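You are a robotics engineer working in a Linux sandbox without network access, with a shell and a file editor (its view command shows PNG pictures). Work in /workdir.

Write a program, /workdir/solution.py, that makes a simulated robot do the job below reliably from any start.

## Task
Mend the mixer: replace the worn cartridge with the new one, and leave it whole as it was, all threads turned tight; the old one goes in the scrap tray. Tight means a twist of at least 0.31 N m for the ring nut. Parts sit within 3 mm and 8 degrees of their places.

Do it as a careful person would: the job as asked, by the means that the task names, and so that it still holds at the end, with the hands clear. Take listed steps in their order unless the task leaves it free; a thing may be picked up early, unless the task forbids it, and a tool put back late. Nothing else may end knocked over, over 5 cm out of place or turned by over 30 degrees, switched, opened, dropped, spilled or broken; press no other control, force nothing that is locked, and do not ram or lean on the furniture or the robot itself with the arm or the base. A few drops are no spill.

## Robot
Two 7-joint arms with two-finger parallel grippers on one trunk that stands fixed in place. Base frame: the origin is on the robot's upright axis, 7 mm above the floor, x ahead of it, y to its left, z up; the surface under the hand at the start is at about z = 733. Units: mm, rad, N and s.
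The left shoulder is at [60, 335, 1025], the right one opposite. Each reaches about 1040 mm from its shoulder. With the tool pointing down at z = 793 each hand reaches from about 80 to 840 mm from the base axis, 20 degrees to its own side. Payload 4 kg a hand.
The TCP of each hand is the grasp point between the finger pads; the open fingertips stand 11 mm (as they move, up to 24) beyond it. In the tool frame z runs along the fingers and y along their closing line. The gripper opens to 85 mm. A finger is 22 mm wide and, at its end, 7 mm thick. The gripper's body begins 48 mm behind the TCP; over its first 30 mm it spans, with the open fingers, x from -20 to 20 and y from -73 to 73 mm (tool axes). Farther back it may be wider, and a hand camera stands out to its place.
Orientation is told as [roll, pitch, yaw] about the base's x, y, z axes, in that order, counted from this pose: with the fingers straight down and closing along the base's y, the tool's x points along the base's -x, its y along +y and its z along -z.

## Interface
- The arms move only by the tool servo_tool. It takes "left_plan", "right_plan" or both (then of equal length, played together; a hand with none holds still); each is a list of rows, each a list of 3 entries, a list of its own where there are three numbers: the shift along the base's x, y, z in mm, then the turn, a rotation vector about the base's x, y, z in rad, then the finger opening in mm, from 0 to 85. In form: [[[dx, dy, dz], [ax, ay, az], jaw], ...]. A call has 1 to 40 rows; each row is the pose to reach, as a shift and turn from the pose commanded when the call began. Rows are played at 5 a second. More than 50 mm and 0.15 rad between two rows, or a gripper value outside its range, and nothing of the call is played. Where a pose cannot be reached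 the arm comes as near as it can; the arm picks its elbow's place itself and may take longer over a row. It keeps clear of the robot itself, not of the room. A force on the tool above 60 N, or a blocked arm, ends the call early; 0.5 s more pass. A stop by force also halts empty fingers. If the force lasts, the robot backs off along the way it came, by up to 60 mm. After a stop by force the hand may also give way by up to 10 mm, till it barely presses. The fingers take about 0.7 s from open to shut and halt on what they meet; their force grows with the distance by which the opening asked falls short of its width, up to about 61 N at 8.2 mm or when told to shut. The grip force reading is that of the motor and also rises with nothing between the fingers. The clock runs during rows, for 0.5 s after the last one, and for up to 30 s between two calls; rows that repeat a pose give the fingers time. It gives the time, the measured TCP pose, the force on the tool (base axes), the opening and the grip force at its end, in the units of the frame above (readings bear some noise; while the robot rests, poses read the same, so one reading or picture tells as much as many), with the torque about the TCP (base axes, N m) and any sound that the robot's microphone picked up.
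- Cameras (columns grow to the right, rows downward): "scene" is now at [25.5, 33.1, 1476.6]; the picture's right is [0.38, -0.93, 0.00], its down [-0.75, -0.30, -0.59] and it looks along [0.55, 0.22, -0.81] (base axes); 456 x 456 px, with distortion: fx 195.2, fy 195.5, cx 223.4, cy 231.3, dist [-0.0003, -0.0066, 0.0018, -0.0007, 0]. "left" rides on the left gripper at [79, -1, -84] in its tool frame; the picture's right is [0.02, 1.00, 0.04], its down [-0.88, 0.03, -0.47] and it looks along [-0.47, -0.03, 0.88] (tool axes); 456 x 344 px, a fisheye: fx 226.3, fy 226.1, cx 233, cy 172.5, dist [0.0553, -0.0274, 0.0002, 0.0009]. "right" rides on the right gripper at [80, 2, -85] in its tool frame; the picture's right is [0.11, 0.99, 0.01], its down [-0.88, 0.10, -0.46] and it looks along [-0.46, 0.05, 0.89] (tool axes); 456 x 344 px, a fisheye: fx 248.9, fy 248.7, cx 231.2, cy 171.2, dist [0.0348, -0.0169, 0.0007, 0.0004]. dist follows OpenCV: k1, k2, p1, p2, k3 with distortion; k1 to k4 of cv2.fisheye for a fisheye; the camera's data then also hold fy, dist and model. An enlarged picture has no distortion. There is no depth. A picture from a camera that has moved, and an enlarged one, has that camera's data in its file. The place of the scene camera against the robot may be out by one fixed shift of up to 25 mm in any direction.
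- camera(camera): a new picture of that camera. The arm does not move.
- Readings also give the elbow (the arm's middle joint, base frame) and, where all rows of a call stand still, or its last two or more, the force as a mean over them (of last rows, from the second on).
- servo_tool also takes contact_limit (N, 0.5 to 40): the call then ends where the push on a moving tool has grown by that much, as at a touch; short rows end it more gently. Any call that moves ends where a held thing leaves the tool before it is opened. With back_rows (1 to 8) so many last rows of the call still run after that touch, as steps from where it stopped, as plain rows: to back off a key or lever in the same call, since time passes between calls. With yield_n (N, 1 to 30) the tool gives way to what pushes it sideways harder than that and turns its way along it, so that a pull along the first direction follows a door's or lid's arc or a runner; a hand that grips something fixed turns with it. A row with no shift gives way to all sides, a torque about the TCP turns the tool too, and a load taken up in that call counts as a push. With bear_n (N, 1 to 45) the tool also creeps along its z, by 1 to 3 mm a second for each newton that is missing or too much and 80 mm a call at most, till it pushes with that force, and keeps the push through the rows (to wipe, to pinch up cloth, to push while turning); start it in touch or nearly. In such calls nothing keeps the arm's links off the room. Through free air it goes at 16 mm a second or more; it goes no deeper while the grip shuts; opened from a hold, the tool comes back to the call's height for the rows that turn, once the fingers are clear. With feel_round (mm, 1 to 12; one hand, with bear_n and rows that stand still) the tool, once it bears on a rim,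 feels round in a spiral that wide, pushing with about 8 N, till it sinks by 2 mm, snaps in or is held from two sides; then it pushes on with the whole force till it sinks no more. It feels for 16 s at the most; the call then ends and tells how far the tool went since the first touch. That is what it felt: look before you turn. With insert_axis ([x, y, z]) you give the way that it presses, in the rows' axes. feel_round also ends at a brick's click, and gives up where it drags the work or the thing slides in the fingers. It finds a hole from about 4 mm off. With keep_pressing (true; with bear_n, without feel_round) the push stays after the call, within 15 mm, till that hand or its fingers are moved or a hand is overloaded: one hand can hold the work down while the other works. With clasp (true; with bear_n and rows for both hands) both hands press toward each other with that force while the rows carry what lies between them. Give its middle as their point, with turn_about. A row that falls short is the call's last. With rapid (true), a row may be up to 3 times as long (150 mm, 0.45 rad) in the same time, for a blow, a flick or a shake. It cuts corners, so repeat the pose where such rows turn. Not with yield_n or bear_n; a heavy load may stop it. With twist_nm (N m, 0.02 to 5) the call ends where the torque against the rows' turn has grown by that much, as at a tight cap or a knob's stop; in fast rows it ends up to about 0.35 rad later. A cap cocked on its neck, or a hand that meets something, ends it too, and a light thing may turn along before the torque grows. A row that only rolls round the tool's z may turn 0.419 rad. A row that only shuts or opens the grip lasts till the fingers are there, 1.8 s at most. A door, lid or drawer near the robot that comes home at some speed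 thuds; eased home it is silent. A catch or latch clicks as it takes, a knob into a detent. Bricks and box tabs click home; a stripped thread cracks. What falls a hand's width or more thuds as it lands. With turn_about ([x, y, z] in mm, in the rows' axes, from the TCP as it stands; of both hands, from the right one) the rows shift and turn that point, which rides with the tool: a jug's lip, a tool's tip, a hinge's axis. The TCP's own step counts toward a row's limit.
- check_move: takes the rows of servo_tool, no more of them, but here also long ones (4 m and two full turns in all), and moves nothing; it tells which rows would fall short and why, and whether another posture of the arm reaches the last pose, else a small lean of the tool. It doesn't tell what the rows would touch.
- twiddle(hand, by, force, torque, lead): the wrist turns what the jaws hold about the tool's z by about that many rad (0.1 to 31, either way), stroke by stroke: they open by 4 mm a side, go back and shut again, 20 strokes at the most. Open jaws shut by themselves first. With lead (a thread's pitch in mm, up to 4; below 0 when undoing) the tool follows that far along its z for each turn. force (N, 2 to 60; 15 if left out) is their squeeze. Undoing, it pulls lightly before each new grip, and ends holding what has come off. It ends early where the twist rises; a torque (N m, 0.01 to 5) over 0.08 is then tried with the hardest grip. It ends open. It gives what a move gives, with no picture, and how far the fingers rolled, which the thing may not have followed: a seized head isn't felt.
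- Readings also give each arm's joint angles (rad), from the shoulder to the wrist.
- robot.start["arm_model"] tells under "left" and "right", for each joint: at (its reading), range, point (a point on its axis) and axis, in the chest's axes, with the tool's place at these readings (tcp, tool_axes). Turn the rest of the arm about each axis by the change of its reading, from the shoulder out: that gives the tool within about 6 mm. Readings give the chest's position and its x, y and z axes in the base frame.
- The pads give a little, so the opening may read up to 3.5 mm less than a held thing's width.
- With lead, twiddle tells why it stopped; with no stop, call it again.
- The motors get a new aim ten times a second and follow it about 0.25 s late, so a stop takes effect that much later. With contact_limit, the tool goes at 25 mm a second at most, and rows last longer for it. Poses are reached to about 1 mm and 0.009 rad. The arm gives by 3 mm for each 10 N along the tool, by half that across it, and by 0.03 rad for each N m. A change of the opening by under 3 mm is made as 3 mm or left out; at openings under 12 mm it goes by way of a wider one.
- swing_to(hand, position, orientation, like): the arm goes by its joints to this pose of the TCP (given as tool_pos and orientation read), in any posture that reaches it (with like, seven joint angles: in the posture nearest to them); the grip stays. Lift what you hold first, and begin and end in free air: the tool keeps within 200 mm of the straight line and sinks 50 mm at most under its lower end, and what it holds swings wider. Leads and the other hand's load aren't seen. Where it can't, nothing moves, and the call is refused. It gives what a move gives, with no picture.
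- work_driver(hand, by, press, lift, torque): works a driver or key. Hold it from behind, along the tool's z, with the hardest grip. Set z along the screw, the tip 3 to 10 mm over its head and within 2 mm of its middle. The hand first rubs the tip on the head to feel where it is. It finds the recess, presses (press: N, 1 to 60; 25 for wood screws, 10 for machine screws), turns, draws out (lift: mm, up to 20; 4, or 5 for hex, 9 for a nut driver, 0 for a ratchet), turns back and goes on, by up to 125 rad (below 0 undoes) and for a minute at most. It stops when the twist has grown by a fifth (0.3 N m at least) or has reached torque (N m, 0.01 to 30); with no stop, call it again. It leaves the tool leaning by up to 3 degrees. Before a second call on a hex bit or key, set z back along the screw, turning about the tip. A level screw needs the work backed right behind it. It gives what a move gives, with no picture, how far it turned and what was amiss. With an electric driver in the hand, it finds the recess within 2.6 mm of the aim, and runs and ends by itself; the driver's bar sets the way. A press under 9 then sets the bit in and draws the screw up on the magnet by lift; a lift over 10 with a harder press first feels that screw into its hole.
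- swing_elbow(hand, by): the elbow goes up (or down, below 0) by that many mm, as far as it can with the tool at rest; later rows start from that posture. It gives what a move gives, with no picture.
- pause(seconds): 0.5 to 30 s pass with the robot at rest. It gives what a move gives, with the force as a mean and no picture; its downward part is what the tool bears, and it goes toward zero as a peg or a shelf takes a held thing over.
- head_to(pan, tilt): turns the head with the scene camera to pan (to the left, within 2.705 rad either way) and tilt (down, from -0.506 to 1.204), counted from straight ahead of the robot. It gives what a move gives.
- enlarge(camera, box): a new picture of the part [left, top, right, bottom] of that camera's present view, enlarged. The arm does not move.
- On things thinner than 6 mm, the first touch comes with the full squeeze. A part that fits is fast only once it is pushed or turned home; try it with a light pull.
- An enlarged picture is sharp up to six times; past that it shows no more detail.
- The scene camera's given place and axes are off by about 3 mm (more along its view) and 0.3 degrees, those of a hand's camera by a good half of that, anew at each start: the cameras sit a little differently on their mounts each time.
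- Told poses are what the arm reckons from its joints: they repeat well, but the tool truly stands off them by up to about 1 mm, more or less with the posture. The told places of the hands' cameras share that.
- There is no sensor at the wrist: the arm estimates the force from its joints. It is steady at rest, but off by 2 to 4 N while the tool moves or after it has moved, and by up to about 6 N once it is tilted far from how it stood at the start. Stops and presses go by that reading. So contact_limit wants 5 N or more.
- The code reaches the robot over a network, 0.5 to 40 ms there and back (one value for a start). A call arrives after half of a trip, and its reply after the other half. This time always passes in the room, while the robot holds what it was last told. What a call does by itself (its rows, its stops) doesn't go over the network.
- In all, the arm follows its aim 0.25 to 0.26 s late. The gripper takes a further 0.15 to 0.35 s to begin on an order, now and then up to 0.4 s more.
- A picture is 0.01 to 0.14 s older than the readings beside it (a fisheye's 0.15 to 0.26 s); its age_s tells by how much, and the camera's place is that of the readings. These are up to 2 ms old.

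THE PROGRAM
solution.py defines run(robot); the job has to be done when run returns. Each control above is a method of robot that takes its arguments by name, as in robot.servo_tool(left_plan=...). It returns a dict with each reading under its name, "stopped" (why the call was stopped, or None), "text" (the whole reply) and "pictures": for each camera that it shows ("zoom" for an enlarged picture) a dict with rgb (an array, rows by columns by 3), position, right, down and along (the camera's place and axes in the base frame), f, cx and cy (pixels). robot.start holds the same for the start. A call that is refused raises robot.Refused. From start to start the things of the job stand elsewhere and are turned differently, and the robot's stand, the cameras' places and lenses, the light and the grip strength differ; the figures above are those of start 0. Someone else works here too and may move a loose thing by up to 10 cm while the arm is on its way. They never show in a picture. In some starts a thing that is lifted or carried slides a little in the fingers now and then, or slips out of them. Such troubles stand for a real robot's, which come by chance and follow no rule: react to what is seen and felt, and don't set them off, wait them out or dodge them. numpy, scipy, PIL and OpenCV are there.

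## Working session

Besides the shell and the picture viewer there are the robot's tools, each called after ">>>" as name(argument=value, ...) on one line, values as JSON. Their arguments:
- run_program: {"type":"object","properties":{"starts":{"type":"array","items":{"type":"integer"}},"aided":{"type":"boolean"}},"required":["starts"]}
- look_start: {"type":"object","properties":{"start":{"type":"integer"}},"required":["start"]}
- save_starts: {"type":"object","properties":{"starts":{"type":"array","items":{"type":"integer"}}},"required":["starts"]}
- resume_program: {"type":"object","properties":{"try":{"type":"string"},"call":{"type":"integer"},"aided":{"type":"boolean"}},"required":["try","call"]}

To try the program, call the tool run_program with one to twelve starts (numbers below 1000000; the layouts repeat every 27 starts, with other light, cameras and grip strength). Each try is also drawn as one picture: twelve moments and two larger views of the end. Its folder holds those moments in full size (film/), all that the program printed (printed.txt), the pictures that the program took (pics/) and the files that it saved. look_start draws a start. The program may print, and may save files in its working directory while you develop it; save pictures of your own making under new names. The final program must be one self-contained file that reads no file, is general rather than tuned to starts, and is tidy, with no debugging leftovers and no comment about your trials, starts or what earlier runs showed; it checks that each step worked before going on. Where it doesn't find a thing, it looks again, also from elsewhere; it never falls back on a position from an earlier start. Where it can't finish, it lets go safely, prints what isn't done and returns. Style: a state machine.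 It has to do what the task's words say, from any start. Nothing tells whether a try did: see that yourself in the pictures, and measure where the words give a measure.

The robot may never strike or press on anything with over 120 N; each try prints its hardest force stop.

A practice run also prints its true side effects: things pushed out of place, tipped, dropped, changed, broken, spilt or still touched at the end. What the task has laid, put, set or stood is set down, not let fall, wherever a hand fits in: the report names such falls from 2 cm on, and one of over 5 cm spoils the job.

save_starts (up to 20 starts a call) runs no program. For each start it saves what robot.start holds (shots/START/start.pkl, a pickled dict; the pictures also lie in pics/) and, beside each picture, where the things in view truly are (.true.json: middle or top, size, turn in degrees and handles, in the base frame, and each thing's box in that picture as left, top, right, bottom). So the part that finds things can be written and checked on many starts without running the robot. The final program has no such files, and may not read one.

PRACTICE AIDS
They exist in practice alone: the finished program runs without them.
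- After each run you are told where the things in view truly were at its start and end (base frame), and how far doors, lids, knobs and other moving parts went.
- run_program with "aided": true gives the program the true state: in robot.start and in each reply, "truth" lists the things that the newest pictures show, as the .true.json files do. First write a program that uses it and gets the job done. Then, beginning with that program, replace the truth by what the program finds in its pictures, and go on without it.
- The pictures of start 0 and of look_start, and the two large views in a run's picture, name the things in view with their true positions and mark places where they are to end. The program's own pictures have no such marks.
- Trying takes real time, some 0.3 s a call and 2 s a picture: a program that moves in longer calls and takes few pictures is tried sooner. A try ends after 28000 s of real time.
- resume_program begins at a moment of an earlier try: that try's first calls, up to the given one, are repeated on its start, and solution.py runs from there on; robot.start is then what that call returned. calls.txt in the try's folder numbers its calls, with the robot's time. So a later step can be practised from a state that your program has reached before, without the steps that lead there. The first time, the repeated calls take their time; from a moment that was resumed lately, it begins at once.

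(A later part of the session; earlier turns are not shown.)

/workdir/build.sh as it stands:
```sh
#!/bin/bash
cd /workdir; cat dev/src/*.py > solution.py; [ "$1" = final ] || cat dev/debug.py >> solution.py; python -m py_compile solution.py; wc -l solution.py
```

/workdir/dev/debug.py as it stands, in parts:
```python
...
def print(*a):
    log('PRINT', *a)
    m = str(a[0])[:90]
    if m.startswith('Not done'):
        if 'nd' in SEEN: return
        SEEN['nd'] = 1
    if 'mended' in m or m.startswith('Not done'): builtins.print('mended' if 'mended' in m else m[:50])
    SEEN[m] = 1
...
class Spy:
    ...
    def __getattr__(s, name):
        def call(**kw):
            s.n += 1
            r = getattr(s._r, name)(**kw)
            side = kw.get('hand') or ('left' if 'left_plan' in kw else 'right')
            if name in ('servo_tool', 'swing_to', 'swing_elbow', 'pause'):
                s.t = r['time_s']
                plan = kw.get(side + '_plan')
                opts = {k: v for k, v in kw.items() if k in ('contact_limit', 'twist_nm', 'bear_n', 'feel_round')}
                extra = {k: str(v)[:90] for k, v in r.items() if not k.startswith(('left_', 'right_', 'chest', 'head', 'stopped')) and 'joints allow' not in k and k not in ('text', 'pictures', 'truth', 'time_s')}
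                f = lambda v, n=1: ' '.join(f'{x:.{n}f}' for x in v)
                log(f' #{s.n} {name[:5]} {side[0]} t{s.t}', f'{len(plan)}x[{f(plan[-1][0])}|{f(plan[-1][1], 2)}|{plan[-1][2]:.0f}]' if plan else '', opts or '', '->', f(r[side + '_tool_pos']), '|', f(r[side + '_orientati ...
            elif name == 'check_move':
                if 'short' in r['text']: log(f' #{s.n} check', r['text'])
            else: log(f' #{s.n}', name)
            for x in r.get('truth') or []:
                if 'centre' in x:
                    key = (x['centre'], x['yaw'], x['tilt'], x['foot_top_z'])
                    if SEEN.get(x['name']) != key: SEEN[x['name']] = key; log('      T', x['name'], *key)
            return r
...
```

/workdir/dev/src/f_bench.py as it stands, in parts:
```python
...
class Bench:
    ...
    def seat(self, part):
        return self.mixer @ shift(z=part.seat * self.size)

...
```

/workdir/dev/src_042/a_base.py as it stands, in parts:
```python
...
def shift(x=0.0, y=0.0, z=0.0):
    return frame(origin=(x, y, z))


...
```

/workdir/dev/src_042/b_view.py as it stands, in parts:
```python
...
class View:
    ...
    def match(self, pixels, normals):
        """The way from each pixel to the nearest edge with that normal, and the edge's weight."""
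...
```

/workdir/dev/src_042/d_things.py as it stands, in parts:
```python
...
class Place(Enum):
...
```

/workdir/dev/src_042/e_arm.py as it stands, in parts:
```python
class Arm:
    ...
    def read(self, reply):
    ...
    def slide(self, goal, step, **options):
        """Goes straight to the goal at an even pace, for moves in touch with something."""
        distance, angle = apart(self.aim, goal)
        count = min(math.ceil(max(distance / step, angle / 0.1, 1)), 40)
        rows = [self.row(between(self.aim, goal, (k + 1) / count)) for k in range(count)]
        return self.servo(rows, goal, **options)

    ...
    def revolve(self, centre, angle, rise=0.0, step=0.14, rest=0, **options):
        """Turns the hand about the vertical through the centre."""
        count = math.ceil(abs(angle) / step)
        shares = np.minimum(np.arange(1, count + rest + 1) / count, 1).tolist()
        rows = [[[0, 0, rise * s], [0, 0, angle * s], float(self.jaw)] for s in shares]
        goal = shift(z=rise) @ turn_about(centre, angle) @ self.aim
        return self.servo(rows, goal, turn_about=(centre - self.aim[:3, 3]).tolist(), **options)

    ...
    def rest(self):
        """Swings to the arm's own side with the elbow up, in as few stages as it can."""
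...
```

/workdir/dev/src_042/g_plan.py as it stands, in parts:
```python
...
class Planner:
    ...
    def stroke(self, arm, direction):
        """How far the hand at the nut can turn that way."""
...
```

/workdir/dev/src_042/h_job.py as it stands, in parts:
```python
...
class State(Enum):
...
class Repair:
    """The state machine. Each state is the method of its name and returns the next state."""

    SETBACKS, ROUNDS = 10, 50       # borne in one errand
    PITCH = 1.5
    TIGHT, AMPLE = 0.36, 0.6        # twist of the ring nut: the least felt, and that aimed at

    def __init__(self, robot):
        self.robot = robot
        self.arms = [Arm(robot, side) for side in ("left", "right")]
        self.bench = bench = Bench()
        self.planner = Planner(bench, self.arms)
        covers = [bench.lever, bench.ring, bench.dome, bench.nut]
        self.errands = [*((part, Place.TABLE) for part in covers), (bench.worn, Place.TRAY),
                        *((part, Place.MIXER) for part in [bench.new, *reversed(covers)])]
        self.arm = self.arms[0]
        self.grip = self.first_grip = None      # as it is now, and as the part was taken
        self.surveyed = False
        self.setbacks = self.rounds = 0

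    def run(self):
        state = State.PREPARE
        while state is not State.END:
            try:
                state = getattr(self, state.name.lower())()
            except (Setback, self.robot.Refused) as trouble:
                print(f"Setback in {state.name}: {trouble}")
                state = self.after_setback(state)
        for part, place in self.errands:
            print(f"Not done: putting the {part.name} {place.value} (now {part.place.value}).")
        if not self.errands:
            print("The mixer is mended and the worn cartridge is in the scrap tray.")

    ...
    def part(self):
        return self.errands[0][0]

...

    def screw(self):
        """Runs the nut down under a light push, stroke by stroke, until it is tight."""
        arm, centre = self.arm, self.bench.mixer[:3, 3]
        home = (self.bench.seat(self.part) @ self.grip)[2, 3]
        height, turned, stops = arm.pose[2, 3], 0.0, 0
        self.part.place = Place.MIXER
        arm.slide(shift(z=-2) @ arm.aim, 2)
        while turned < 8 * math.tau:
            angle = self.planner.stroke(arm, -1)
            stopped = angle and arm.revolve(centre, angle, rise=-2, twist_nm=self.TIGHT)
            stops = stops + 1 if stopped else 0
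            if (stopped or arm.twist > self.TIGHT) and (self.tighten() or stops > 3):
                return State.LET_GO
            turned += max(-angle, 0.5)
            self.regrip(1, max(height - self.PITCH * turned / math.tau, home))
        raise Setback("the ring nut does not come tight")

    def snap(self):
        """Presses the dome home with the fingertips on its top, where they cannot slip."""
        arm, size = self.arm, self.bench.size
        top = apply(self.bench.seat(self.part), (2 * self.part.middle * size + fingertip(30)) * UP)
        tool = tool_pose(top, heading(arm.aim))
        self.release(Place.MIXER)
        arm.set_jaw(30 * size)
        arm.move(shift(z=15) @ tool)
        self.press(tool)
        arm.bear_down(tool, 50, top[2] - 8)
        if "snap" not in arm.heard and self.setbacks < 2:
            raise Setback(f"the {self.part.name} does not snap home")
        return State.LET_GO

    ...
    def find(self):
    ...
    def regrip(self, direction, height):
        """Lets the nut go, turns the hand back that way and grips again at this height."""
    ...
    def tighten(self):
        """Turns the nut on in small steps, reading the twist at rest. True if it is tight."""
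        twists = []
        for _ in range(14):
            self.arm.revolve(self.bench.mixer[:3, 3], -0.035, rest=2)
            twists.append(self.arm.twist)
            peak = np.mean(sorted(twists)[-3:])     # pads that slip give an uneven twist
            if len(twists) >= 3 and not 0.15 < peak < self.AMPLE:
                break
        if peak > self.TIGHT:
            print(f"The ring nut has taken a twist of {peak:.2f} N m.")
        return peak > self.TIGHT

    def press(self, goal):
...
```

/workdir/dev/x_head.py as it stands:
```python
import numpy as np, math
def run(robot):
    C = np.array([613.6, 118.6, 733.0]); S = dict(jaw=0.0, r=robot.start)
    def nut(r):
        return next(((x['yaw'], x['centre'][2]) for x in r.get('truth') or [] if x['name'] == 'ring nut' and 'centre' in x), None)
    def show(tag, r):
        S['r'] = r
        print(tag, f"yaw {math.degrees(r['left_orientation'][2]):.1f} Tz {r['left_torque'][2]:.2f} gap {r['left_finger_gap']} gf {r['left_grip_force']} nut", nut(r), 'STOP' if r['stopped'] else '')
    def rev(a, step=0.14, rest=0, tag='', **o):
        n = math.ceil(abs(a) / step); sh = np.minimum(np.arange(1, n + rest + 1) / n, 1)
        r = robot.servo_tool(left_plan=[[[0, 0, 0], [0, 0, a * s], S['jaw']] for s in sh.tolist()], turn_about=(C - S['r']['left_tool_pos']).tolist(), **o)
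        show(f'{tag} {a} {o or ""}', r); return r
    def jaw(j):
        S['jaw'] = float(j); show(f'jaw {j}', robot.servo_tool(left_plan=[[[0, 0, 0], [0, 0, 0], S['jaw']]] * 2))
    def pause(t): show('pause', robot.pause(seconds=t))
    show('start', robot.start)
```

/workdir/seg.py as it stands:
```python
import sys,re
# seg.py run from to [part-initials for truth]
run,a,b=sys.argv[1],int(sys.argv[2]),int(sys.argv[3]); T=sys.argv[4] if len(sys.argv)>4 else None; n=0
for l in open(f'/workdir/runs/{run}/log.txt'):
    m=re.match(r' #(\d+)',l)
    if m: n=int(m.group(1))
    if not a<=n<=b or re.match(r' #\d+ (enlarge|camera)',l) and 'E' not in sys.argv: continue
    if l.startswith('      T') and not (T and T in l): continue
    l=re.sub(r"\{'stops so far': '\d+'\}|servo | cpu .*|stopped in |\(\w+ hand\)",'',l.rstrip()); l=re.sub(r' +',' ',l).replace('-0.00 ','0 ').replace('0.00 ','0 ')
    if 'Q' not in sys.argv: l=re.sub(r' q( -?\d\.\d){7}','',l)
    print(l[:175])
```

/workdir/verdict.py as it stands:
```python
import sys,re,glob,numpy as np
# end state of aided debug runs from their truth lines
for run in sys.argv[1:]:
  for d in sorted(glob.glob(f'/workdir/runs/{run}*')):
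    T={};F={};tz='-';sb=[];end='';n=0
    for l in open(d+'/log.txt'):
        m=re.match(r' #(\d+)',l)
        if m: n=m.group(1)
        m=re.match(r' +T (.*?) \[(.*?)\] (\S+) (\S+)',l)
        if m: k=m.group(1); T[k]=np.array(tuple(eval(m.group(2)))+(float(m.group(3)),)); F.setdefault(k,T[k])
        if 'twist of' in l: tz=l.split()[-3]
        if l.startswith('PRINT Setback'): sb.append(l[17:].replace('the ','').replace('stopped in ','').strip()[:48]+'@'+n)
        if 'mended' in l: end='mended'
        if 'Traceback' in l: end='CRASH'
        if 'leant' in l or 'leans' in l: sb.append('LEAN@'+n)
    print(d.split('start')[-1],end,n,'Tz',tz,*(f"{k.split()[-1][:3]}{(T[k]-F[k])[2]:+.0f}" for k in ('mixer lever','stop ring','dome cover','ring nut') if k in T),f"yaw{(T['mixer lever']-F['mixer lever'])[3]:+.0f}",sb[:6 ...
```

>>> resume_program(try="043_start42", call=324, aided=true)

```text
start 42: the program ran to its end; ended at 600 s after 33 calls; force stops 0; side effects: mixer nut is still touched; picture: runs/044_start42/film.png
truly, at the start (base frame, mm): new cartridge middle [530.0, 217.0, 771.0], turned 64.0 degrees; mixer lever middle [612.0, 150.0, 871.0], turned -86.0 degrees; dome cover middle [614.0, 118.0, 842.0], turned -86.0 degrees; scrap tray top [603.0, -204.0, 738.0], turned -123.0 degrees
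truly, at the end (base frame, mm): new cartridge middle [614.0, 117.0, 844.0], turned -87.0 degrees; mixer lever middle [478.0, 111.0, 750.0], turned -86.0 degrees; ring nut middle [614.0, 118.0, 840.0], turned 176.0 degrees; dome cover middle [461.0, -21.0, 745.0], turned -86.0 degrees; worn cartridge middle [604.0, -205.0, 775.0], turned -102.0 degrees; scrap tray top [604.0, -204.0, 738.0], turned -123.0 degrees; tap leaflet middle [799.0, 100.0, 863.0], turned -91.0 degrees; scrap tray middle [604.0, -204.0, 748.0], turned -123.0 degrees
start yaw 111.7 Tz 0.25 gap 45.9 gf 30.0 nut None 
pause yaw 111.3 Tz 0.08 gap 45.9 gf 30.2 nut None 
pause yaw 111.2 Tz 0.07 gap 45.9 gf 30.3 nut None 
pause yaw 111.2 Tz -0.05 gap 45.9 gf 30.4 nut None 
 -0.035  yaw 109.6 Tz 0.41 gap 46.2 gf 29.9 nut None 
 -0.035  yaw 107.7 Tz 0.29 gap 46.2 gf 30.3 nut None 
 -0.035  yaw 105.2 Tz 0.27 gap 46.2 gf 30.7 nut None 
 -0.035  yaw 103.4 Tz 0.17 gap 46.2 gf 30.4 nut None 
 -0.035  yaw 101.0 Tz 0.33 gap 46.9 gf 31.1 nut None 
 -0.035  yaw 99.2 Tz 0.18 gap 46.9 gf 30.3 nut None 
 -0.035  yaw 97.1 Tz 0.26 gap 46.2 gf 30.9 nut None 
 -0.035  yaw 95.0 Tz -0.02 gap 46.2 gf 30.6 nut None 
 -0.035  yaw 93.0 Tz -0.18 gap 46.2 gf 29.9 nut None 
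 -0.035  yaw 90.6 Tz -0.01 gap 45.9 gf 29.8 nut None 
 -0.035  yaw 89.0 Tz 0.05 gap 45.9 gf 30.0 nut None 
 -0.035  yaw 87.3 Tz 0.18 gap 45.9 gf 28.7 nut None 
 -0.035  yaw 85.6 Tz 0.33 gap 45.9 gf 29.6 nut None 
jaw 58 yaw 84.6 Tz -0.21 gap 58.5 gf 0.1 nut None 
pause yaw 84.6 Tz -0.20 gap 58.5 gf 0.0 nut None 
pause yaw 84.6 Tz -0.20 gap 58.5 gf 0.0 nut None 
jaw 0 yaw 84.8 Tz -0.03 gap 45.9 gf 30.7 nut None 
 -0.035  yaw 83.6 Tz 0.44 gap 46.2 gf 30.5 nut None 
 -0.035  yaw 81.3 Tz 0.26 gap 46.2 gf 30.7 nut None 
 -0.035  yaw 79.1 Tz 0.14 gap 46.2 gf 30.8 nut None 
 -0.035  yaw 77.0 Tz 0.11 gap 46.9 gf 30.9 nut None 
 -0.035  yaw 75.2 Tz 0.24 gap 46.9 gf 31.5 nut None 
 -0.035  yaw 73.2 Tz 0.16 gap 46.2 gf 30.0 nut None 
 -0.035  yaw 71.2 Tz 0.25 gap 46.2 gf 31.4 nut None 
 -0.035  yaw 68.9 Tz -0.02 gap 46.2 gf 31.0 nut None 
 -0.035  yaw 66.7 Tz -0.04 gap 46.2 gf 30.6 nut None 
 -0.035  yaw 64.7 Tz 0.06 gap 45.9 gf 30.3 nut None 
 -0.035  yaw 63.1 Tz 0.11 gap 45.9 gf 30.7 nut None 
 -0.035  yaw 61.3 Tz 0.20 gap 45.9 gf 30.3 nut None 
 -0.035  yaw 59.4 Tz 0.57 gap 46.2 gf 30.7 nut None
```

```bash
cd /workdir && cat > totals.py <<'E'
import sys,re,glob,numpy as np
for run in sys.argv[1:]:
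  for d in sorted(glob.glob(f'/workdir/runs/{run}*')):
    try: L=open(d+'/log.txt').read().split('\n')
    except Exception: continue
    yaw=None; on=None; first=None; tw=None; off=None
    for l in L:
        m=re.match(r' +T ring nut \[(.*?)\] (\S+)',l)
        if m: yaw=float(m.group(2)); first=yaw if first is None else first
        if l.startswith('== screw'): on=yaw; size=l.split('size')[1].split()[0]
        if l.startswith('== lift ring nut') and off is None: off=yaw
        if 'twist of' in l: tw=l.split()[-3]
    if on is not None: print(d.split('/')[-1].replace('start',''),int(d.split('start')[-1])%27,'size',size,'first',first,'off',off,'on',on,'end',yaw,'on-end',(on-yaw)%360,'first-end',(first-yaw)%360,tw)
E
python totals.py 041 043
cat dev/x_head.py > solution.py; cat >> solution.py <<'E'
    robot.camera(camera='left')
    for _ in range(2): rev(-0.035, rest=2)
    for _ in range(14): rev(0.035, rest=0)
    rev(0.4)
    jaw(58); rev(0.8); jaw(0)
    for _ in range(30): rev(-0.035, rest=0)
    rev(-0.8); rev(0.0001)
E
```

```text
041_189 0 size 1.0129 first -84.0 off 159.0 on -1.0 end -170.0 on-end 169.0 first-end 86.0 0.60
041_190 1 size 0.9882 first -87.0 off -43.0 on -131.0 end -135.0 on-end 4.0 first-end 48.0 0.61
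041_191 2 size 1.0229 first -91.0 off -47.0 on 155.0 end 135.0 on-end 20.0 first-end 134.0 0.63
041_192 3 size 0.9750 first -96.0 off -52.0 on 148.0 end 132.0 on-end 16.0 first-end 132.0 0.69
041_193 4 size 0.9655 first -91.0 off 115.0 on -45.0 end -127.0 on-end 82.0 first-end 36.0 0.64
041_194 5 size 0.9835 first -95.0 off -49.0 on 151.0 end -154.0 on-end 305.0 first-end 59.0 0.74
041_195 6 size 1.0167 first -84.0 off 120.0 on -40.0 end -168.0 on-end 128.0 first-end 84.0 0.77
041_196 7 size 1.0336 first -84.0 off 122.0 on -38.0 end 128.0 on-end 194.0 first-end 148.0 0.67
041_197 8 size 0.9808 first -97.0 off 107.0 on -53.0 end -107.0 on-end 54.0 first-end 10.0 0.63
041_198 9 size 0.9955 first -92.0 off 151.0 on -9.0 end 162.0 on-end 189.0 first-end 106.0 0.61
041_199 10 size 1.0215 first -93.0 off 151.0 on 54.0 end -163.0 on-end 217.0 first-end 70.0 0.61
041_200 11 size 1.0040 first -94.0 off -51.0 on -146.0 end -37.0 on-end 251.0 first-end 303.0 0.63
043_14 14 size 1.0246 first -95.0 off -52.0 on 148.0 end -145.0 on-end 293.0 first-end 50.0 0.66
043_21 21 size 0.9696 first -85.0 off 119.0 on -41.0 end -178.0 on-end 137.0 first-end 93.0 0.64
043_25 25 size 0.9763 first -94.0 off 113.0 on -47.0 end 99.0 on-end 214.0 first-end 167.0 0.73
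043_41 14 size 1.0201 first -95.0 off -52.0 on 148.0 end -148.0 on-end 296.0 first-end 53.0 0.63
043_42 15 size 1.0211 first -86.0 off 142.0 on 27.0 end 179.0 on-end 208.0 first-end 95.0 0.37
043_43 16 size 0.9963 first -85.0 off -41.0 on 158.0 end -152.0 on-end 310.0 first-end 67.0 0.67
043_44 17 size 0.9849 first -94.0 off -50.0 on 175.0 end -108.0 on-end 283.0 first-end 14.0 0.61
043_45 18 size 0.9860 first -93.0 off 114.0 on -46.0 end 160.0 on-end 154.0 first-end 107.0 0.69
043_46 19 size 0.9869 first -85.0 off -41.0 on 159.0 end -93.0 on-end 252.0 first-end 8.0 0.61
043_47 20 size 1.0103 first -94.0 off -50.0 on 149.0 end -131.0 on-end 280.0 first-end 37.0 0.67
043_49 22 size 0.9689 first -90.0 off -46.0 on 154.0 end 159.0 on-end 355.0 first-end 111.0 0.60
043_50 23 size 1.0454 first -86.0 off -43.0 on 157.0 end -136.0 on-end 293.0 first-end 50.0 0.69
```

>>> resume_program(try="043_start42", call=324, aided=true)

```text
start 42: the program ran to its end; ended at 605 s after 53 calls; force stops 0; side effects: mixer nut is still touched; picture: runs/045_start42/film.png
truly, at the start (base frame, mm): new cartridge middle [530.0, 217.0, 771.0], turned 64.0 degrees; mixer lever middle [612.0, 150.0, 871.0], turned -86.0 degrees; dome cover middle [614.0, 118.0, 842.0], turned -86.0 degrees; scrap tray top [603.0, -204.0, 738.0], turned -123.0 degrees
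truly, at the end (base frame, mm): new cartridge middle [614.0, 117.0, 844.0], turned -87.0 degrees; stop ring middle [560.0, -21.0, 739.0], turned -86.0 degrees; mixer lever middle [478.0, 111.0, 750.0], turned -86.0 degrees; ring nut middle [614.0, 118.0, 840.0], turned 178.0 degrees; dome cover middle [461.0, -21.0, 745.0], turned -86.0 degrees; worn cartridge middle [604.0, -205.0, 775.0], turned -102.0 degrees; scrap tray top [604.0, -204.0, 738.0], turned -123.0 degrees; tap leaflet middle [799.0, 100.0, 863.0], turned -91.0 degrees; scrap tray middle [604.0, -204.0, 748.0], turned -123.0 degrees
.1 nut (-165.0, 840.0) 
 0.035  yaw 133.0 Tz -0.28 gap 45.9 gf 29.6 nut (-163.0, 840.0) 
 0.035  yaw 134.8 Tz -0.07 gap 45.9 gf 30.0 nut (-161.0, 840.0) 
 0.4  yaw 157.7 Tz -0.18 gap 45.9 gf 29.6 nut (-138.0, 840.0) 
jaw 58 yaw 157.6 Tz -0.22 gap 58.5 gf 0.0 nut (-138.0, 840.0) 
 0.8  yaw -156.3 Tz -0.01 gap 58.5 gf 0.1 nut (-138.0, 840.0) 
jaw 0 yaw -156.3 Tz 0.07 gap 46.2 gf 31.0 nut (-138.0, 840.0) 
 -0.035  yaw -158.2 Tz -0.15 gap 46.2 gf 30.5 nut (-139.0, 840.0) 
 -0.035  yaw -160.3 Tz -0.09 gap 46.2 gf 31.0 nut (-142.0, 840.0) 
 -0.035  yaw -162.3 Tz -0.17 gap 46.2 gf 31.1 nut (-144.0, 840.0) 
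 -0.035  yaw -164.4 Tz -0.21 gap 46.2 gf 30.4 nut (-146.0, 840.0) 
 -0.035  yaw -166.5 Tz -0.30 gap 46.2 gf 30.7 nut (-148.0, 840.0) 
 -0.035  yaw -168.3 Tz -0.11 gap 46.2 gf 30.9 nut (-150.0, 840.0) 
 -0.035  yaw -170.5 Tz -0.07 gap 46.2 gf 31.3 nut (-152.0, 840.0) 
 -0.035  yaw -172.3 Tz 0.08 gap 46.2 gf 30.4 nut (-153.0, 840.0) 
 -0.035  yaw -174.3 Tz -0.12 gap 46.2 gf 30.5 nut (-156.0, 840.0) 
 -0.035  yaw -176.6 Tz 0.07 gap 46.2 gf 30.8 nut (-158.0, 840.0) 
 -0.035  yaw -178.4 Tz -0.18 gap 46.2 gf 30.4 nut (-160.0, 840.0) 
 -0.035  yaw 179.7 Tz -0.06 gap 46.2 gf 30.3 nut (-161.0, 840.0) 
 -0.035  yaw 177.5 Tz -0.26 gap 46.2 gf 30.7 nut (-164.0, 840.0) 
 -0.035  yaw 175.5 Tz 0.04 gap 46.2 gf 30.5 nut (-166.0, 840.0) 
 -0.035  yaw 173.3 Tz -0.06 gap 46.2 gf 30.8 nut (-168.0, 840.0) 
 -0.035  yaw 171.5 Tz -0.08 gap 46.2 gf 30.4 nut (-170.0, 840.0) 
 -0.035  yaw 169.7 Tz -0.16 gap 46.2 gf 30.4 nut (-171.0, 840.0) 
 -0.035  yaw 167.8 Tz -0.09 gap 46.2 gf 30.8 nut (-173.0, 840.0) 
 -0.035  yaw 165.8 Tz 0.13 gap 46.2 gf 30.5 nut (-173.0, 840.0) 
 -0.035  yaw 163.9 Tz 0.18 gap 45.9 gf 29.5 nut (-174.0, 840.0) 
 -0.035  yaw 161.9 Tz 0.24 gap 45.9 gf 29.5 nut (-176.0, 840.0) 
 -0.035  yaw 160.1 Tz 0.33 gap 45.9 gf 29.4 nut (-177.0, 840.0) 
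 -0.035  yaw 158.1 Tz 0.25 gap 45.9 gf 30.0 nut (-178.0, 840.0) 
 -0.035  yaw 156.2 Tz 0.22 gap 45.9 gf 29.5 nut (-179.0, 840.0) 
 -0.035  yaw 154.4 Tz 0.47 gap 45.9 gf 29.8 nut (180.0, 840.0) 
 -0.035  yaw 152.3 Tz 0.34 gap 46.2 gf 29.8 nut (179.0, 840.0) 
 -0.035  yaw 150.1 Tz 0.27 gap 46.2 gf 29.7 nut (178.0, 840.0) 
 -0.035  yaw 148.1 Tz 0.42 gap 46.2 gf 30.6 nut (178.0, 840.0) 
 -0.035  yaw 146.2 Tz 0.20 gap 46.9 gf 29.8 nut (178.0, 840.0) 
 -0.035  yaw 144.0 Tz 0.28 gap 46.9 gf 30.4 nut (178.0, 840.0) 
 -0.8  yaw 97.9 Tz 0.14 gap 46.9 gf 30.8 nut (178.0, 840.0) 
 0.0001  yaw 97.8 Tz 0.08 gap 46.9 gf 30.3 nut (178.0, 840.0)
```

```bash
cd /workdir && python - <<'E'
p='dev/src/h_job.py'; s=open(p).read()
def rep(a,b):
    global s
    assert s.count(a)==1,a
    s=s.replace(a,b)
rep("    TIGHT, AMPLE = 0.36, 0.6        # twist of the ring nut: the least felt, and that aimed at\n",
    "    FREE, TIGHT, AMPLE = 0.15, 0.36, 0.6        # twists felt at the ring nut\n")
rep("        self.surveyed = False\n","        self.surveyed = False\n        self.twist = 0.0                        # with which the ring nut was put back\n")
a=s.index("    def screw(self):"); b=s.index("    def snap(self):")
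s=s[:a]+'''    def screw(self):
        """Runs the nut down under a light push, stroke by stroke, until it is tight.

        Where the pads slip short of an ample twist, it has to resist in three strokes running.
        """
        arm, centre = self.arm, self.bench.mixer[:3, 3]
        home = (self.bench.seat(self.part) @ self.grip)[2, 3]
        height, turned, resisted = arm.pose[2, 3], 0.0, 0
        self.part.place = Place.MIXER
        arm.slide(shift(z=-2) @ arm.aim, 2)
        while turned < 8 * math.tau:
            angle = self.planner.stroke(arm, -1)
            stopped = angle and arm.revolve(centre, angle, rise=-2, twist_nm=self.TIGHT)
            self.twist = self.tighten() if stopped or resisted or arm.twist > self.TIGHT else 0.0
            resisted = resisted + 1 if stopped or self.twist > self.FREE else 0
            if self.twist > (self.AMPLE if resisted < 3 else self.TIGHT):
                break
            turned += max(-angle, 0.5)
            self.regrip(1, max(height - self.PITCH * turned / math.tau, home))
        else:
            self.twist = self.tighten()
        print(f"The ring nut has taken a twist of {self.twist:.2f} N m.")
        return State.LET_GO

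'''+s[b:]
rep('''reading the twist at rest. True if it is tight."""''','''reading the twist at rest. Returns its peak."""''')
rep("not 0.15 < peak < self.AMPLE","not self.FREE < peak < self.AMPLE")
rep('''        if peak > self.TIGHT:
            print(f"The ring nut has taken a twist of {peak:.2f} N m.")
        return peak > self.TIGHT
''','''        return peak
''')
rep('''        if not self.errands:
            print("The mixer is mended''','''        if self.twist < self.TIGHT:
            print("Not done: turning the ring nut until it is felt to be tight.")
        elif not self.errands:
            print("The mixer is mended''')
open(p,'w').write(s)
p='dev/debug.py'; s=open(p).read()
rep("r[side + '_finger_gap'], 'q'","r[side + '_finger_gap'], 'gf', r[side + '_grip_force'], 'q'")
open(p,'w').write(s)
E
cat > solution.py <<'E'
def run(robot):
    row = [[0, 0, 0], [0, 0, 0], 0]
    r = robot.servo_tool(left_plan=[row] * 10, right_plan=[row] * 10)
    t = robot.start['text']; i = t.find('up to about')
    print(r['left_grip_force'], r['right_grip_force'], r['left_finger_gap'], t[i:i + 30])
E
grep -rh "grip_force\|gf " runs/00*/printed.txt runs/00*/log.txt 2>/dev/null | head -8 | cut -c1-200
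```

```text
dict_keys(['stopped', 'text', 'time_s', 'left_tool_pos', 'left_orientation', 'left_wrist_force', 'left_torque', 'left_finger_gap', 'left_grip_force', 'left_joint angles', 'left_elbow', 'right_tool_pos
left_grip_force: 0.0
right_grip_force: 0.0
left_grip_force: 0.1
right_grip_force: 0.1
```

```bash
cd /workdir && ./build.sh
```

```text
2176 solution.py
```

>>> run_program(starts=[42,48,51,52,68,69,70,71,72,73,74,75], aided=true)

```text
start 42: the program ran to its end; ended at 801 s after 485 calls; force stops 0; side effects: none; picture: runs/046_start42/film.png
truly, at the start (base frame, mm): new cartridge middle [530.0, 217.0, 771.0], turned 64.0 degrees; mixer lever middle [612.0, 150.0, 871.0], turned -86.0 degrees; dome cover middle [614.0, 118.0, 842.0], turned -86.0 degrees; scrap tray top [603.0, -204.0, 738.0], turned -123.0 degrees
truly, at the end (base frame, mm): new cartridge middle [614.0, 116.0, 844.0], turned -87.0 degrees; stop ring middle [614.0, 118.0, 859.0], turned -86.0 degrees; mixer lever middle [612.0, 149.0, 871.0], turned -87.0 degrees; dome cover middle [614.0, 118.0, 842.0], turned -86.0 degrees; worn cartridge middle [604.0, -205.0, 775.0], turned -101.0 degrees; scrap tray top [604.0, -204.0, 738.0], turned -123.0 degrees
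mended

start 48: the program ran to its end; ended at 637 s after 380 calls; force stops 0; side effects: none; picture: runs/046_start48/film.png
truly, at the start (base frame, mm): new cartridge middle [800.0, 218.0, 780.0], turned 142.0 degrees; mixer lever middle [724.0, 342.0, 875.0], turned -85.0 degrees; dome cover middle [726.0, 312.0, 848.0], turned -85.0 degrees; scrap tray top [627.0, 138.0, 750.0], turned 123.0 degrees
truly, at the end (base frame, mm): new cartridge middle [727.0, 311.0, 850.0], turned -86.0 degrees; stop ring middle [727.0, 312.0, 864.0], turned -85.0 degrees; mixer lever middle [725.0, 342.0, 876.0], turned -86.0 degrees; ring nut middle [726.0, 312.0, 846.0], turned 165.0 degrees; dome cover middle [726.0, 312.0, 848.0], turned -85.0 degrees; worn cartridge middle [630.0, 136.0, 784.0], turned -85.0 degrees; scrap tray top [627.0, 138.0, 750.0], turned 123.0 degrees
mended

start 51: the program ran to its end; ended at 558 s after 345 calls; force stops 0; side effects: none; picture: runs/046_start51/film.png
truly, at the start (base frame, mm): new cartridge middle [740.0, -237.0, 773.0], turned 13.0 degrees; mixer lever middle [644.0, -35.0, 874.0], turned -94.0 degrees; dome cover middle [641.0, -67.0, 845.0], turned -94.0 degrees; scrap tray top [616.0, -343.0, 740.0], turned -106.0 degrees; scrap tray middle [616.0, -343.0, 750.0], turned -106.0 degrees
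truly, at the end (base frame, mm): new cartridge middle [641.0, -68.0, 846.0], turned -94.0 degrees; mixer lever middle [644.0, -35.0, 874.0], turned -94.0 degrees; dome cover middle [641.0, -67.0, 845.0], turned -94.0 degrees; worn cartridge middle [617.0, -346.0, 777.0], turned -94.0 degrees; scrap tray top [616.0, -343.0, 740.0], turned -106.0 degrees; scrap tray middle [616.0, -343.0, 750.0], turned -106.0 degrees
mended

start 52: the program ran to its end; ended at 852 s after 359 calls; force stops 0; side effects: mixer lever on the floor; picture: runs/046_start52/film.png
truly, at the start (base frame, mm): new cartridge middle [531.0, 7.0, 766.0], turned -147.0 degrees; mixer lever middle [630.0, 198.0, 862.0], turned -94.0 degrees; dome cover middle [628.0, 168.0, 835.0], turned -94.0 degrees; scrap tray top [649.0, -73.0, 735.0], turned -125.0 degrees; scrap tray middle [649.0, -73.0, 744.0], turned -125.0 degrees
truly, at the end (base frame, mm): new cartridge middle [531.0, 7.0, 766.0], turned -147.0 degrees; stop ring middle [628.0, 168.0, 851.0], turned -94.0 degrees; mixer lever middle [696.0, -662.0, 6.0], turned 108.0 degrees; ring nut middle [628.0, 168.0, 833.0], turned -94.0 degrees; dome cover middle [628.0, 168.0, 835.0], turned -94.0 degrees; worn cartridge middle [628.0, 167.0, 836.0], turned -94.0 degrees; scrap tray top [649.0, -73.0, 735.0], turned -125.0 degrees
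Not done: putting the lever on the table (now on t

start 68: the program ran to its end; ended at 677 s after 419 calls; force stops 0; side effects: none; picture: runs/046_start68/film.png
truly, at the start (base frame, mm): new cartridge middle [596.0, 8.0, 775.0], turned 57.0 degrees; mixer lever middle [681.0, 146.0, 875.0], turned -95.0 degrees; dome cover middle [678.0, 115.0, 847.0], turned -95.0 degrees; scrap tray top [572.0, -223.0, 743.0], turned -89.0 degrees
truly, at the end (base frame, mm): new cartridge middle [678.0, 113.0, 848.0], turned -95.0 degrees; mixer lever middle [681.0, 146.0, 875.0], turned -95.0 degrees; dome cover middle [678.0, 115.0, 847.0], turned -95.0 degrees; worn cartridge middle [572.0, -223.0, 779.0], turned -139.0 degrees; scrap tray top [572.0, -223.0, 743.0], turned -89.0 degrees
mended

start 69: the program ran to its end; ended at 724 s after 448 calls; force stops 0; side effects: none; picture: runs/046_start69/film.png
truly, at the start (base frame, mm): new cartridge middle [530.0, 217.0, 771.0], turned 64.0 degrees; mixer lever middle [612.0, 150.0, 871.0], turned -86.0 degrees; dome cover middle [614.0, 118.0, 842.0], turned -86.0 degrees; scrap tray top [603.0, -204.0, 738.0], turned -123.0 degrees; scrap tray middle [603.0, -204.0, 748.0], turned -123.0 degrees
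truly, at the end (base frame, mm): new cartridge middle [614.0, 116.0, 844.0], turned -87.0 degrees; mixer lever middle [612.0, 149.0, 871.0], turned -87.0 degrees; dome cover middle [614.0, 118.0, 842.0], turned -86.0 degrees; worn cartridge middle [605.0, -206.0, 775.0], turned -101.0 degrees; scrap tray top [604.0, -204.0, 738.0], turned -123.0 degrees
mended

start 70: the program ran to its end; ended at 652 s after 397 calls; force stops 0; side effects: none; picture: runs/046_start70/film.png
truly, at the start (base frame, mm): new cartridge middle [740.0, 163.0, 777.0], turned -13.0 degrees; mixer lever middle [626.0, 199.0, 875.0], turned -85.0 degrees; dome cover middle [628.0, 168.0, 847.0], turned -85.0 degrees; scrap tray top [607.0, -217.0, 745.0], turned -114.0 degrees; scrap tray middle [607.0, -217.0, 755.0], turned -114.0 degrees
truly, at the end (base frame, mm): new cartridge middle [628.0, 167.0, 848.0], turned -85.0 degrees; mixer lever middle [626.0, 199.0, 875.0], turned -85.0 degrees; dome cover middle [628.0, 168.0, 847.0], turned -86.0 degrees; worn cartridge middle [609.0, -219.0, 781.0], turned -85.0 degrees; scrap tray top [607.0, -217.0, 746.0], turned -114.0 degrees
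mended

start 71: the program ran to its end; ended at 670 s after 403 calls; force stops 0; side effects: none; picture: runs/046_start71/film.png
truly, at the start (base frame, mm): new cartridge middle [603.0, -39.0, 768.0], turned 12.0 degrees; mixer lever middle [672.0, 162.0, 866.0], turned -94.0 degrees; dome cover middle [670.0, 131.0, 838.0], turned -94.0 degrees; scrap tray top [649.0, -256.0, 737.0], turned -142.0 degrees
truly, at the end (base frame, mm): new cartridge middle [671.0, 130.0, 839.0], turned -94.0 degrees; mixer lever middle [673.0, 162.0, 866.0], turned -94.0 degrees; dome cover middle [670.0, 131.0, 838.0], turned -94.0 degrees; worn cartridge middle [652.0, -254.0, 772.0], turned 26.0 degrees; scrap tray top [649.0, -256.0, 737.0], turned -142.0 degrees
mended

start 72: the program ran to its end; ended at 887 s after 513 calls; force stops 0; side effects: none; picture: runs/046_start72/film.png
truly, at the start (base frame, mm): new cartridge middle [548.0, 200.0, 772.0], turned 76.0 degrees; mixer lever middle [719.0, 192.0, 869.0], turned -93.0 degrees; dome cover middle [718.0, 162.0, 841.0], turned -93.0 degrees; scrap tray top [614.0, -62.0, 740.0], turned 33.0 degrees; scrap tray middle [614.0, -62.0, 751.0], turned 33.0 degrees
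truly, at the end (base frame, mm): new cartridge middle [718.0, 160.0, 842.0], turned -93.0 degrees; stop ring middle [718.0, 161.0, 857.0], turned -90.0 degrees; mixer lever middle [720.0, 192.0, 869.0], turned -93.0 degrees; ring nut middle [718.0, 162.0, 839.0], turned 159.0 degrees; dome cover middle [718.0, 162.0, 841.0], turned -92.0 degrees; worn cartridge middle [617.0, -63.0, 776.0], turned -48.0 degrees; scrap tray top [614.0, -62.0, 740.0], turned 33.0 degrees
mended

start 73: the program ran to its end; ended at 651 s after 405 calls; force stops 0; side effects: none; picture: runs/046_start73/film.png
truly, at the start (base frame, mm): new cartridge middle [411.0, 209.0, 780.0], turned 12.0 degrees; mixer lever middle [582.0, 282.0, 877.0], turned -85.0 degrees; dome cover middle [585.0, 252.0, 849.0], turned -85.0 degrees; scrap tray top [463.0, -89.0, 750.0], turned -108.0 degrees; scrap tray middle [463.0, -89.0, 760.0], turned -108.0 degrees
truly, at the end (base frame, mm): new cartridge middle [586.0, 250.0, 850.0], turned -85.0 degrees; stop ring middle [586.0, 252.0, 865.0], turned -84.0 degrees; mixer lever middle [583.0, 282.0, 877.0], turned -85.0 degrees; ring nut middle [585.0, 252.0, 847.0], turned -88.0 degrees; dome cover middle [585.0, 252.0, 849.0], turned -85.0 degrees; worn cartridge middle [465.0, -92.0, 785.0], turned -85.0 degrees; scrap tray top [464.0, -90.0, 750.0], turned -108.0 degrees
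mended

start 74: the program ran to its end; ended at 642 s after 396 calls; force stops 0; side effects: none; picture: runs/046_start74/film.png
truly, at the start (base frame, mm): new cartridge middle [639.0, 20.0, 785.0], turned -62.0 degrees; mixer lever middle [694.0, 149.0, 884.0], turned -94.0 degrees; dome cover middle [692.0, 118.0, 856.0], turned -94.0 degrees; scrap tray top [587.0, -119.0, 754.0], turned -89.0 degrees; scrap tray middle [587.0, -119.0, 764.0], turned -89.0 degrees
truly, at the end (base frame, mm): new cartridge middle [693.0, 116.0, 858.0], turned -94.0 degrees; stop ring middle [693.0, 117.0, 873.0], turned -94.0 degrees; mixer lever middle [695.0, 149.0, 885.0], turned -94.0 degrees; dome cover middle [692.0, 118.0, 856.0], turned -95.0 degrees; worn cartridge middle [589.0, -121.0, 790.0], turned -94.0 degrees; scrap tray top [587.0, -119.0, 754.0], turned -89.0 degrees
mended

start 75: the program ran to its end; ended at 779 s after 468 calls; force stops 0; side effects: none; picture: runs/046_start75/film.png
truly, at the start (base frame, mm): new cartridge middle [800.0, 218.0, 780.0], turned 142.0 degrees; mixer lever middle [724.0, 342.0, 875.0], turned -85.0 degrees; dome cover middle [726.0, 312.0, 848.0], turned -85.0 degrees; scrap tray top [627.0, 138.0, 750.0], turned 123.0 degrees
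truly, at the end (base frame, mm): new cartridge middle [727.0, 311.0, 850.0], turned -85.0 degrees; stop ring middle [727.0, 313.0, 864.0], turned -85.0 degrees; mixer lever middle [724.0, 342.0, 876.0], turned -85.0 degrees; ring nut middle [726.0, 312.0, 846.0], turned 177.0 degrees; dome cover middle [726.0, 312.0, 848.0], turned -85.0 degrees; worn cartridge middle [629.0, 137.0, 784.0], turned -86.0 degrees; scrap tray top [627.0, 138.0, 750.0], turned 123.0 degrees
mended
```

```bash
cd /workdir; python verdict.py 046 | cut -c1-330; for d in runs/046*; do echo -n "${d##*start}:$(grep -A3 '== screw' $d/log.txt | grep -o 'gf [0-9.]*' | head -1 | cut -c3-) "; done; echo; python tights.py 046_start42 046_start69 | cut -c1-200; python seg.py 046_start52 38 75 "T mixer lever" | cut -c1-160 | head -90
```

```text
42 mended 485 Tz 0.60 lev+0 rin+0 cov+0 nut+0 yaw-1 ['PARK: row 7 (left hand): held thing left tool; c@66']
48 mended 380 Tz 0.64 lev+1 rin+0 cov+0 nut+0 yaw-1 
51 mended 345 Tz 0.64 lev+0 rin+0 cov+0 nut+0 yaw+0 
52  359 Tz - lev-856 rin+0 cov+0 nut+0 yaw+202 ['PARK: row 7 (left hand): held thing left tool; c@44', 'PARK: row 5 (right hand): held thing left tool; @97', 'INSPECT: lever is not seen from close by@129', 'INSPECT: lever is not seen from close by@152', 'INSPECT: lever is not seen from close by@199', 'FIND: lever is not found@24
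68 mended 419 Tz 0.67 lev+0 rin+0 cov+0 nut+0 yaw+0 ['PARK: row 9 (left hand): held thing left tool; c@85']
69 mended 448 Tz 0.60 lev+0 rin+0 cov+0 nut+0 yaw-1 
70 mended 397 Tz 0.79 lev+0 rin+0 cov+0 nut+0 yaw+0 
71 mended 403 Tz 0.66 lev+0 rin+0 cov+0 nut+0 yaw+0 
72 mended 513 Tz 0.67 lev+0 rin+0 cov+0 nut+0 yaw+0 ['PICK_UP: stop ring is not seen where it should b@357', 'FIT: row 6 (left hand): held thing left tool; co@417']
73 mended 405 Tz 0.64 lev+0 rin+0 cov+0 nut+0 yaw+0 ['PICK_UP: dome cover is not seen where it should @300']
74 mended 396 Tz 0.68 lev+1 rin+0 cov+0 nut+0 yaw+0 
75 mended 468 Tz 0.65 lev+1 rin+0 cov+0 nut+0 yaw+0 ['PICK_UP: ring nut is not seen where it should be@257']
42: 31.0 48: 91.3 51: 84.9 52: 68: 45.3 69: 41.0 70: 39.3 71: 46.5 72: 58.3 73: 84.1 74: 88.4 75: 34.8 
046_42 S-0.17/1 0.38/1 0.52/1 0.34/1 0.24/1 0.15/1 0.13/1 0.10/1 0.03/1 -0.14/1 0.02/1 -0.12/1 0.22/0 0.51/0 0.50/0
046_69 0.14/1 0.20/1 S-0.28/1 0.43/1 0.41/0 0.46/0 0.60/0 0.38/0 0.39/0 0.26/0 0.16/0 0.04/0 0.39/0 0.59/0 0.75/0
 #38 l t68.7 2x[0.0 0.0 0.0|0 0 0.00|0] -> 628.0 167.1 874.9 | 0.000 0.000 1.515 F -0.4 -0.5 0.2 Tz 0.05 gap 49.9 gf 51.8
== lift lever call 38 t 68.7
 #39 l t70.8 8x[0.0 0.0 40.0|0 0 0.00|0] {'contact_limit': 6.0} -> 627.6 167.5 914.9 | 0.002 0.002 1.515 F -0.2 -1.7 -1.6 Tz -0.14 gap 49.9 gf 52.2
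 T mixer lever [629.0, 198.0, 902.0] -94.0 3 [885.0, 920.0]
 #40 l t71.5 1x[0.0 0.0 0.0|0 0 0.00|0] -> 627.7 167.5 915.1 | 0.000 0.000 1.515 F -0.2 -1.6 -1.6 Tz -0.15 gap 49.9 gf 51.6
 likelier see_held 0.70 0.70
 slid [ 0.3 -0.3 -0.8] [-0. -0. -0.]
== choose lever call 41 t 71.5
== park lever call 41 t 71.5
 #43 l t73.3 3x[0.0 0.0 12.0|0 0 0.00|0] -> 627.6 167.7 927.5 | 0.000 0.002 1.515 F -0.6 -0.9 -3.1 Tz -0.08 gap 49.9 gf 51.5
 T mixer lever [629.0, 199.0, 915.0] -94.0 3 [897.0, 933.0]
 #44 l t75.0 7x[-127.6 -9.1 -0.3|0.05 0 0.00|0] -> 499.7 158.3 927.6 | -0.004 -0.052 1.515 F -0.6 0.2 -0.5 Tz -0.14 gap 40.3 gf 0.0 STOP row 7 : the held thing 
 T mixer lever [523.0, 232.0, 761.0] 105.0 154 [732.0, 791.0]
PRINT Setback in PARK: row 7 : the held thing left the tool; the commanded pose is now the measured one
== recover lever call 44 t 75.0
 #45 l t75.9 2x[0.0 0.0 0.0|0 0 0.00|0] -> 500.0 158.6 928.0 | 0.000 -0.053 1.515 F 0.5 -2.2 -0.5 Tz -0.11 gap 0.0 gf 33.6
 T mixer lever [516.0, 227.0, 746.0] 106.0 180 [731.0, 761.0]
 #46 l t77.6 2x[0.0 0.0 0.0|0 0 0.00|66] -> 499.9 158.6 927.9 | 0.000 -0.053 1.515 F 0.4 -2.1 -0.6 Tz -0.11 gap 66.0 gf 0.1
 #47 l t79.1 5x[-0.3 -2.1 40.0|0 0 0.00|66] -> 499.6 156.0 968.0 | -0.002 -0.053 1.515 F -0.2 -1.6 -0.4 Tz -0.06 gap 66.0 gf 0.2
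== find lever call 47 t 79.1
 #49 l t81.1 7x[0.0 0.0 105.6|0 0 0.00|85] -> 499.3 156.2 1073.2 | -0.002 -0.053 1.515 F -0.5 -0.5 -0.2 Tz -0.08 gap 85.3 gf 0.1
 #50 l t82.8 6x[0.5 4.0 0.0|-0.05 0.02 -0.38|85] -> 499.8 160.0 1072.9 | -0.002 0.000 1.127 F 0.0 -0.9 0.4 Tz -0.06 gap 85.3 gf 0.0
 stance 1 sup 0.69 footing [514. 241. 733.] centre [506. 255. 750.] tilt 180
== inspect lever call 52 t 82.8
 #54 l t93.3 6x[6.7 64.8 0.0|0 0 0.45|85] -> 506.6 225.0 1073.5 | -0.003 0.002 1.576 F 0.6 -1.5 -0.2 Tz -0.08 gap 85.3 gf 0.1
 #55 l t96.0 11x[-0.0 -0.0 -252.8|0 0 -0.00|85] -> 506.4 224.8 820.3 | 0.004 0.000 1.574 F -0.5 -1.8 -0.3 Tz -0.04 gap 85.3 gf 0.1
 #58 l t99.8 16x[4.9 29.2 0.1|0 0 1.40|85] -> 510.9 254.0 820.3 | 0.004 0.000 2.976 F -0.8 -0.5 -0.9 Tz -0.18 gap 85.3 gf 0.1
 #59 l t103.5 16x[5.2 29.2 0.1|0 0 1.40|85] -> 516.7 283.4 820.5 | -0.005 0.002 -1.909 F 0.3 -1.1 -1.0 Tz -0.08 gap 85.3 gf 0.0
 stance 2 sup 0.69 footing [506. 255. 733.] centre [508. 257. 748.] tilt 180
== pick_up lever call 60 t 103.5
 #62 l t118.4 17x[-8.2 -25.9 0.0|0 0 -1.49|66] -> 508.6 257.4 820.3 | -0.003 0.000 2.878 F -0.8 -0.8 -1.3 Tz 0.0 gap 66.0 gf 0.0
 #63 l t119.5 3x[-0.1 -0.0 -8.7|0 0 0.00|66] -> 508.4 257.1 811.8 | -0.003 -0.002 2.878 F -0.1 -1.8 -1.7 Tz -0.01 gap 66.0 gf 0.1
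 fit see_part sup 0.68 d [-0.13 -1.18 -1.47] deg [-0.44 0.26 0. ] at [508.21 256.32 761.46] yaw -75.0
 fit see_part sup 0.68 d [ 0.06 -0.06 0.22] deg [-0. 0. 0.04] at [508.27 256.27 761.68] yaw -74.8
 #65 l t123.3 3x[-0.1 -1.0 -5.0|0 0 0.00|66] -> 508.2 256.7 807.2 | 0.003 0.002 2.886 F -0.9 0.3 -0.8 Tz -0.05 gap 66.0 gf 0.1
 #66 l t124.4 3x[0.0 -0.2 -12.5|0 0 -0.00|66] {'contact_limit': 10} -> 508.1 256.2 794.5 | 0.003 0.002 2.886 F -0.4 -0.9 -0.2 Tz -0.08 gap 66.0 gf 0.0
 fit see_part sup 0.63 d [-0.57 0.04 -0.43] deg [-0.07 -0.2 -0. ] at [507.65 256.33 761.25] yaw -74.8
 fit see_part sup 0.65 d [ 0.06 -0.06 0.16] deg [-0. -0. -0.13] at [507.71 256.27 761.41] yaw -74.9
 #68 l t127.7 3x[0.0 0.0 -5.0|0 0 0.00|66] -> 508.0 256.3 789.6 | 0.003 0.002 2.886 F -1.6 -1.1 -1.0 Tz -0.04 gap 66.0 gf 0.1
 #69 l t129.0 4x[0.1 -0.0 -19.1|0 0 -0.00|66] {'contact_limit': 10} -> 508.3 255.6 770.5 | 0.003 0.002 2.886 F -0.5 0.0 -0.4 Tz 0.12 gap 66.0 gf 0.1
 fit see_part sup 0.57 d [0.7 0.34 0.11] deg [ 0.29 -0.56 0.01] at [508.26 256.53 761.52] yaw -74.9
 fit see_part sup 0.61 d [-0.05 -0. -0.04] deg [0. 0. 0.22] at [508.21 256.53 761.48] yaw -75.1
 #71 l t133.3 2x[0.0 0.0 0.0|0 0 0.00|0] -> 508.2 256.2 770.2 | -0.004 -0.002 2.888 F 1.2 0.0 0.4 Tz 0.12 gap 50.4 gf 50.6
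 T mixer lever [515.0, 227.0, 746.0] 105.0 180 [731.0, 761.0]
== lift lever call 71 t 133.3
 #72 l t135.2 7x[0.0 0.0 40.0|0 0 0.00|0] -> 508.9 255.7 810.4 | -0.004 -0.002 2.888 F -0.5 -0.6 -1.5 Tz -0.2 gap 50.4 gf 50.9
 T mixer lever [516.0, 226.0, 787.0] 105.0 180 [772.0, 802.0]
 likelier see_held 0.66 0.61
 slid [ 0.9 -0.1 -0.1] [0. 1. 0.]
== choose lever call 73 t 135.2
== hand_over lever call 73 t 135.2
 T mixer lever [516.0, 227.0, 786.0] 105.0 180 [771.0, 801.0]
 #75 l t137.3 6x[0.0 0.0 74.0|0 0 0.00|0] -> 508.5 256.0 884.4 | -0.004 -0.004 2.888 F 0.7 -0.8 -0.9 Tz -0.1 gap 50.4 gf 50.2
 T mixer lever [515.0, 227.0, 860.0] 105.0 180 [845.0, 876.0]
```

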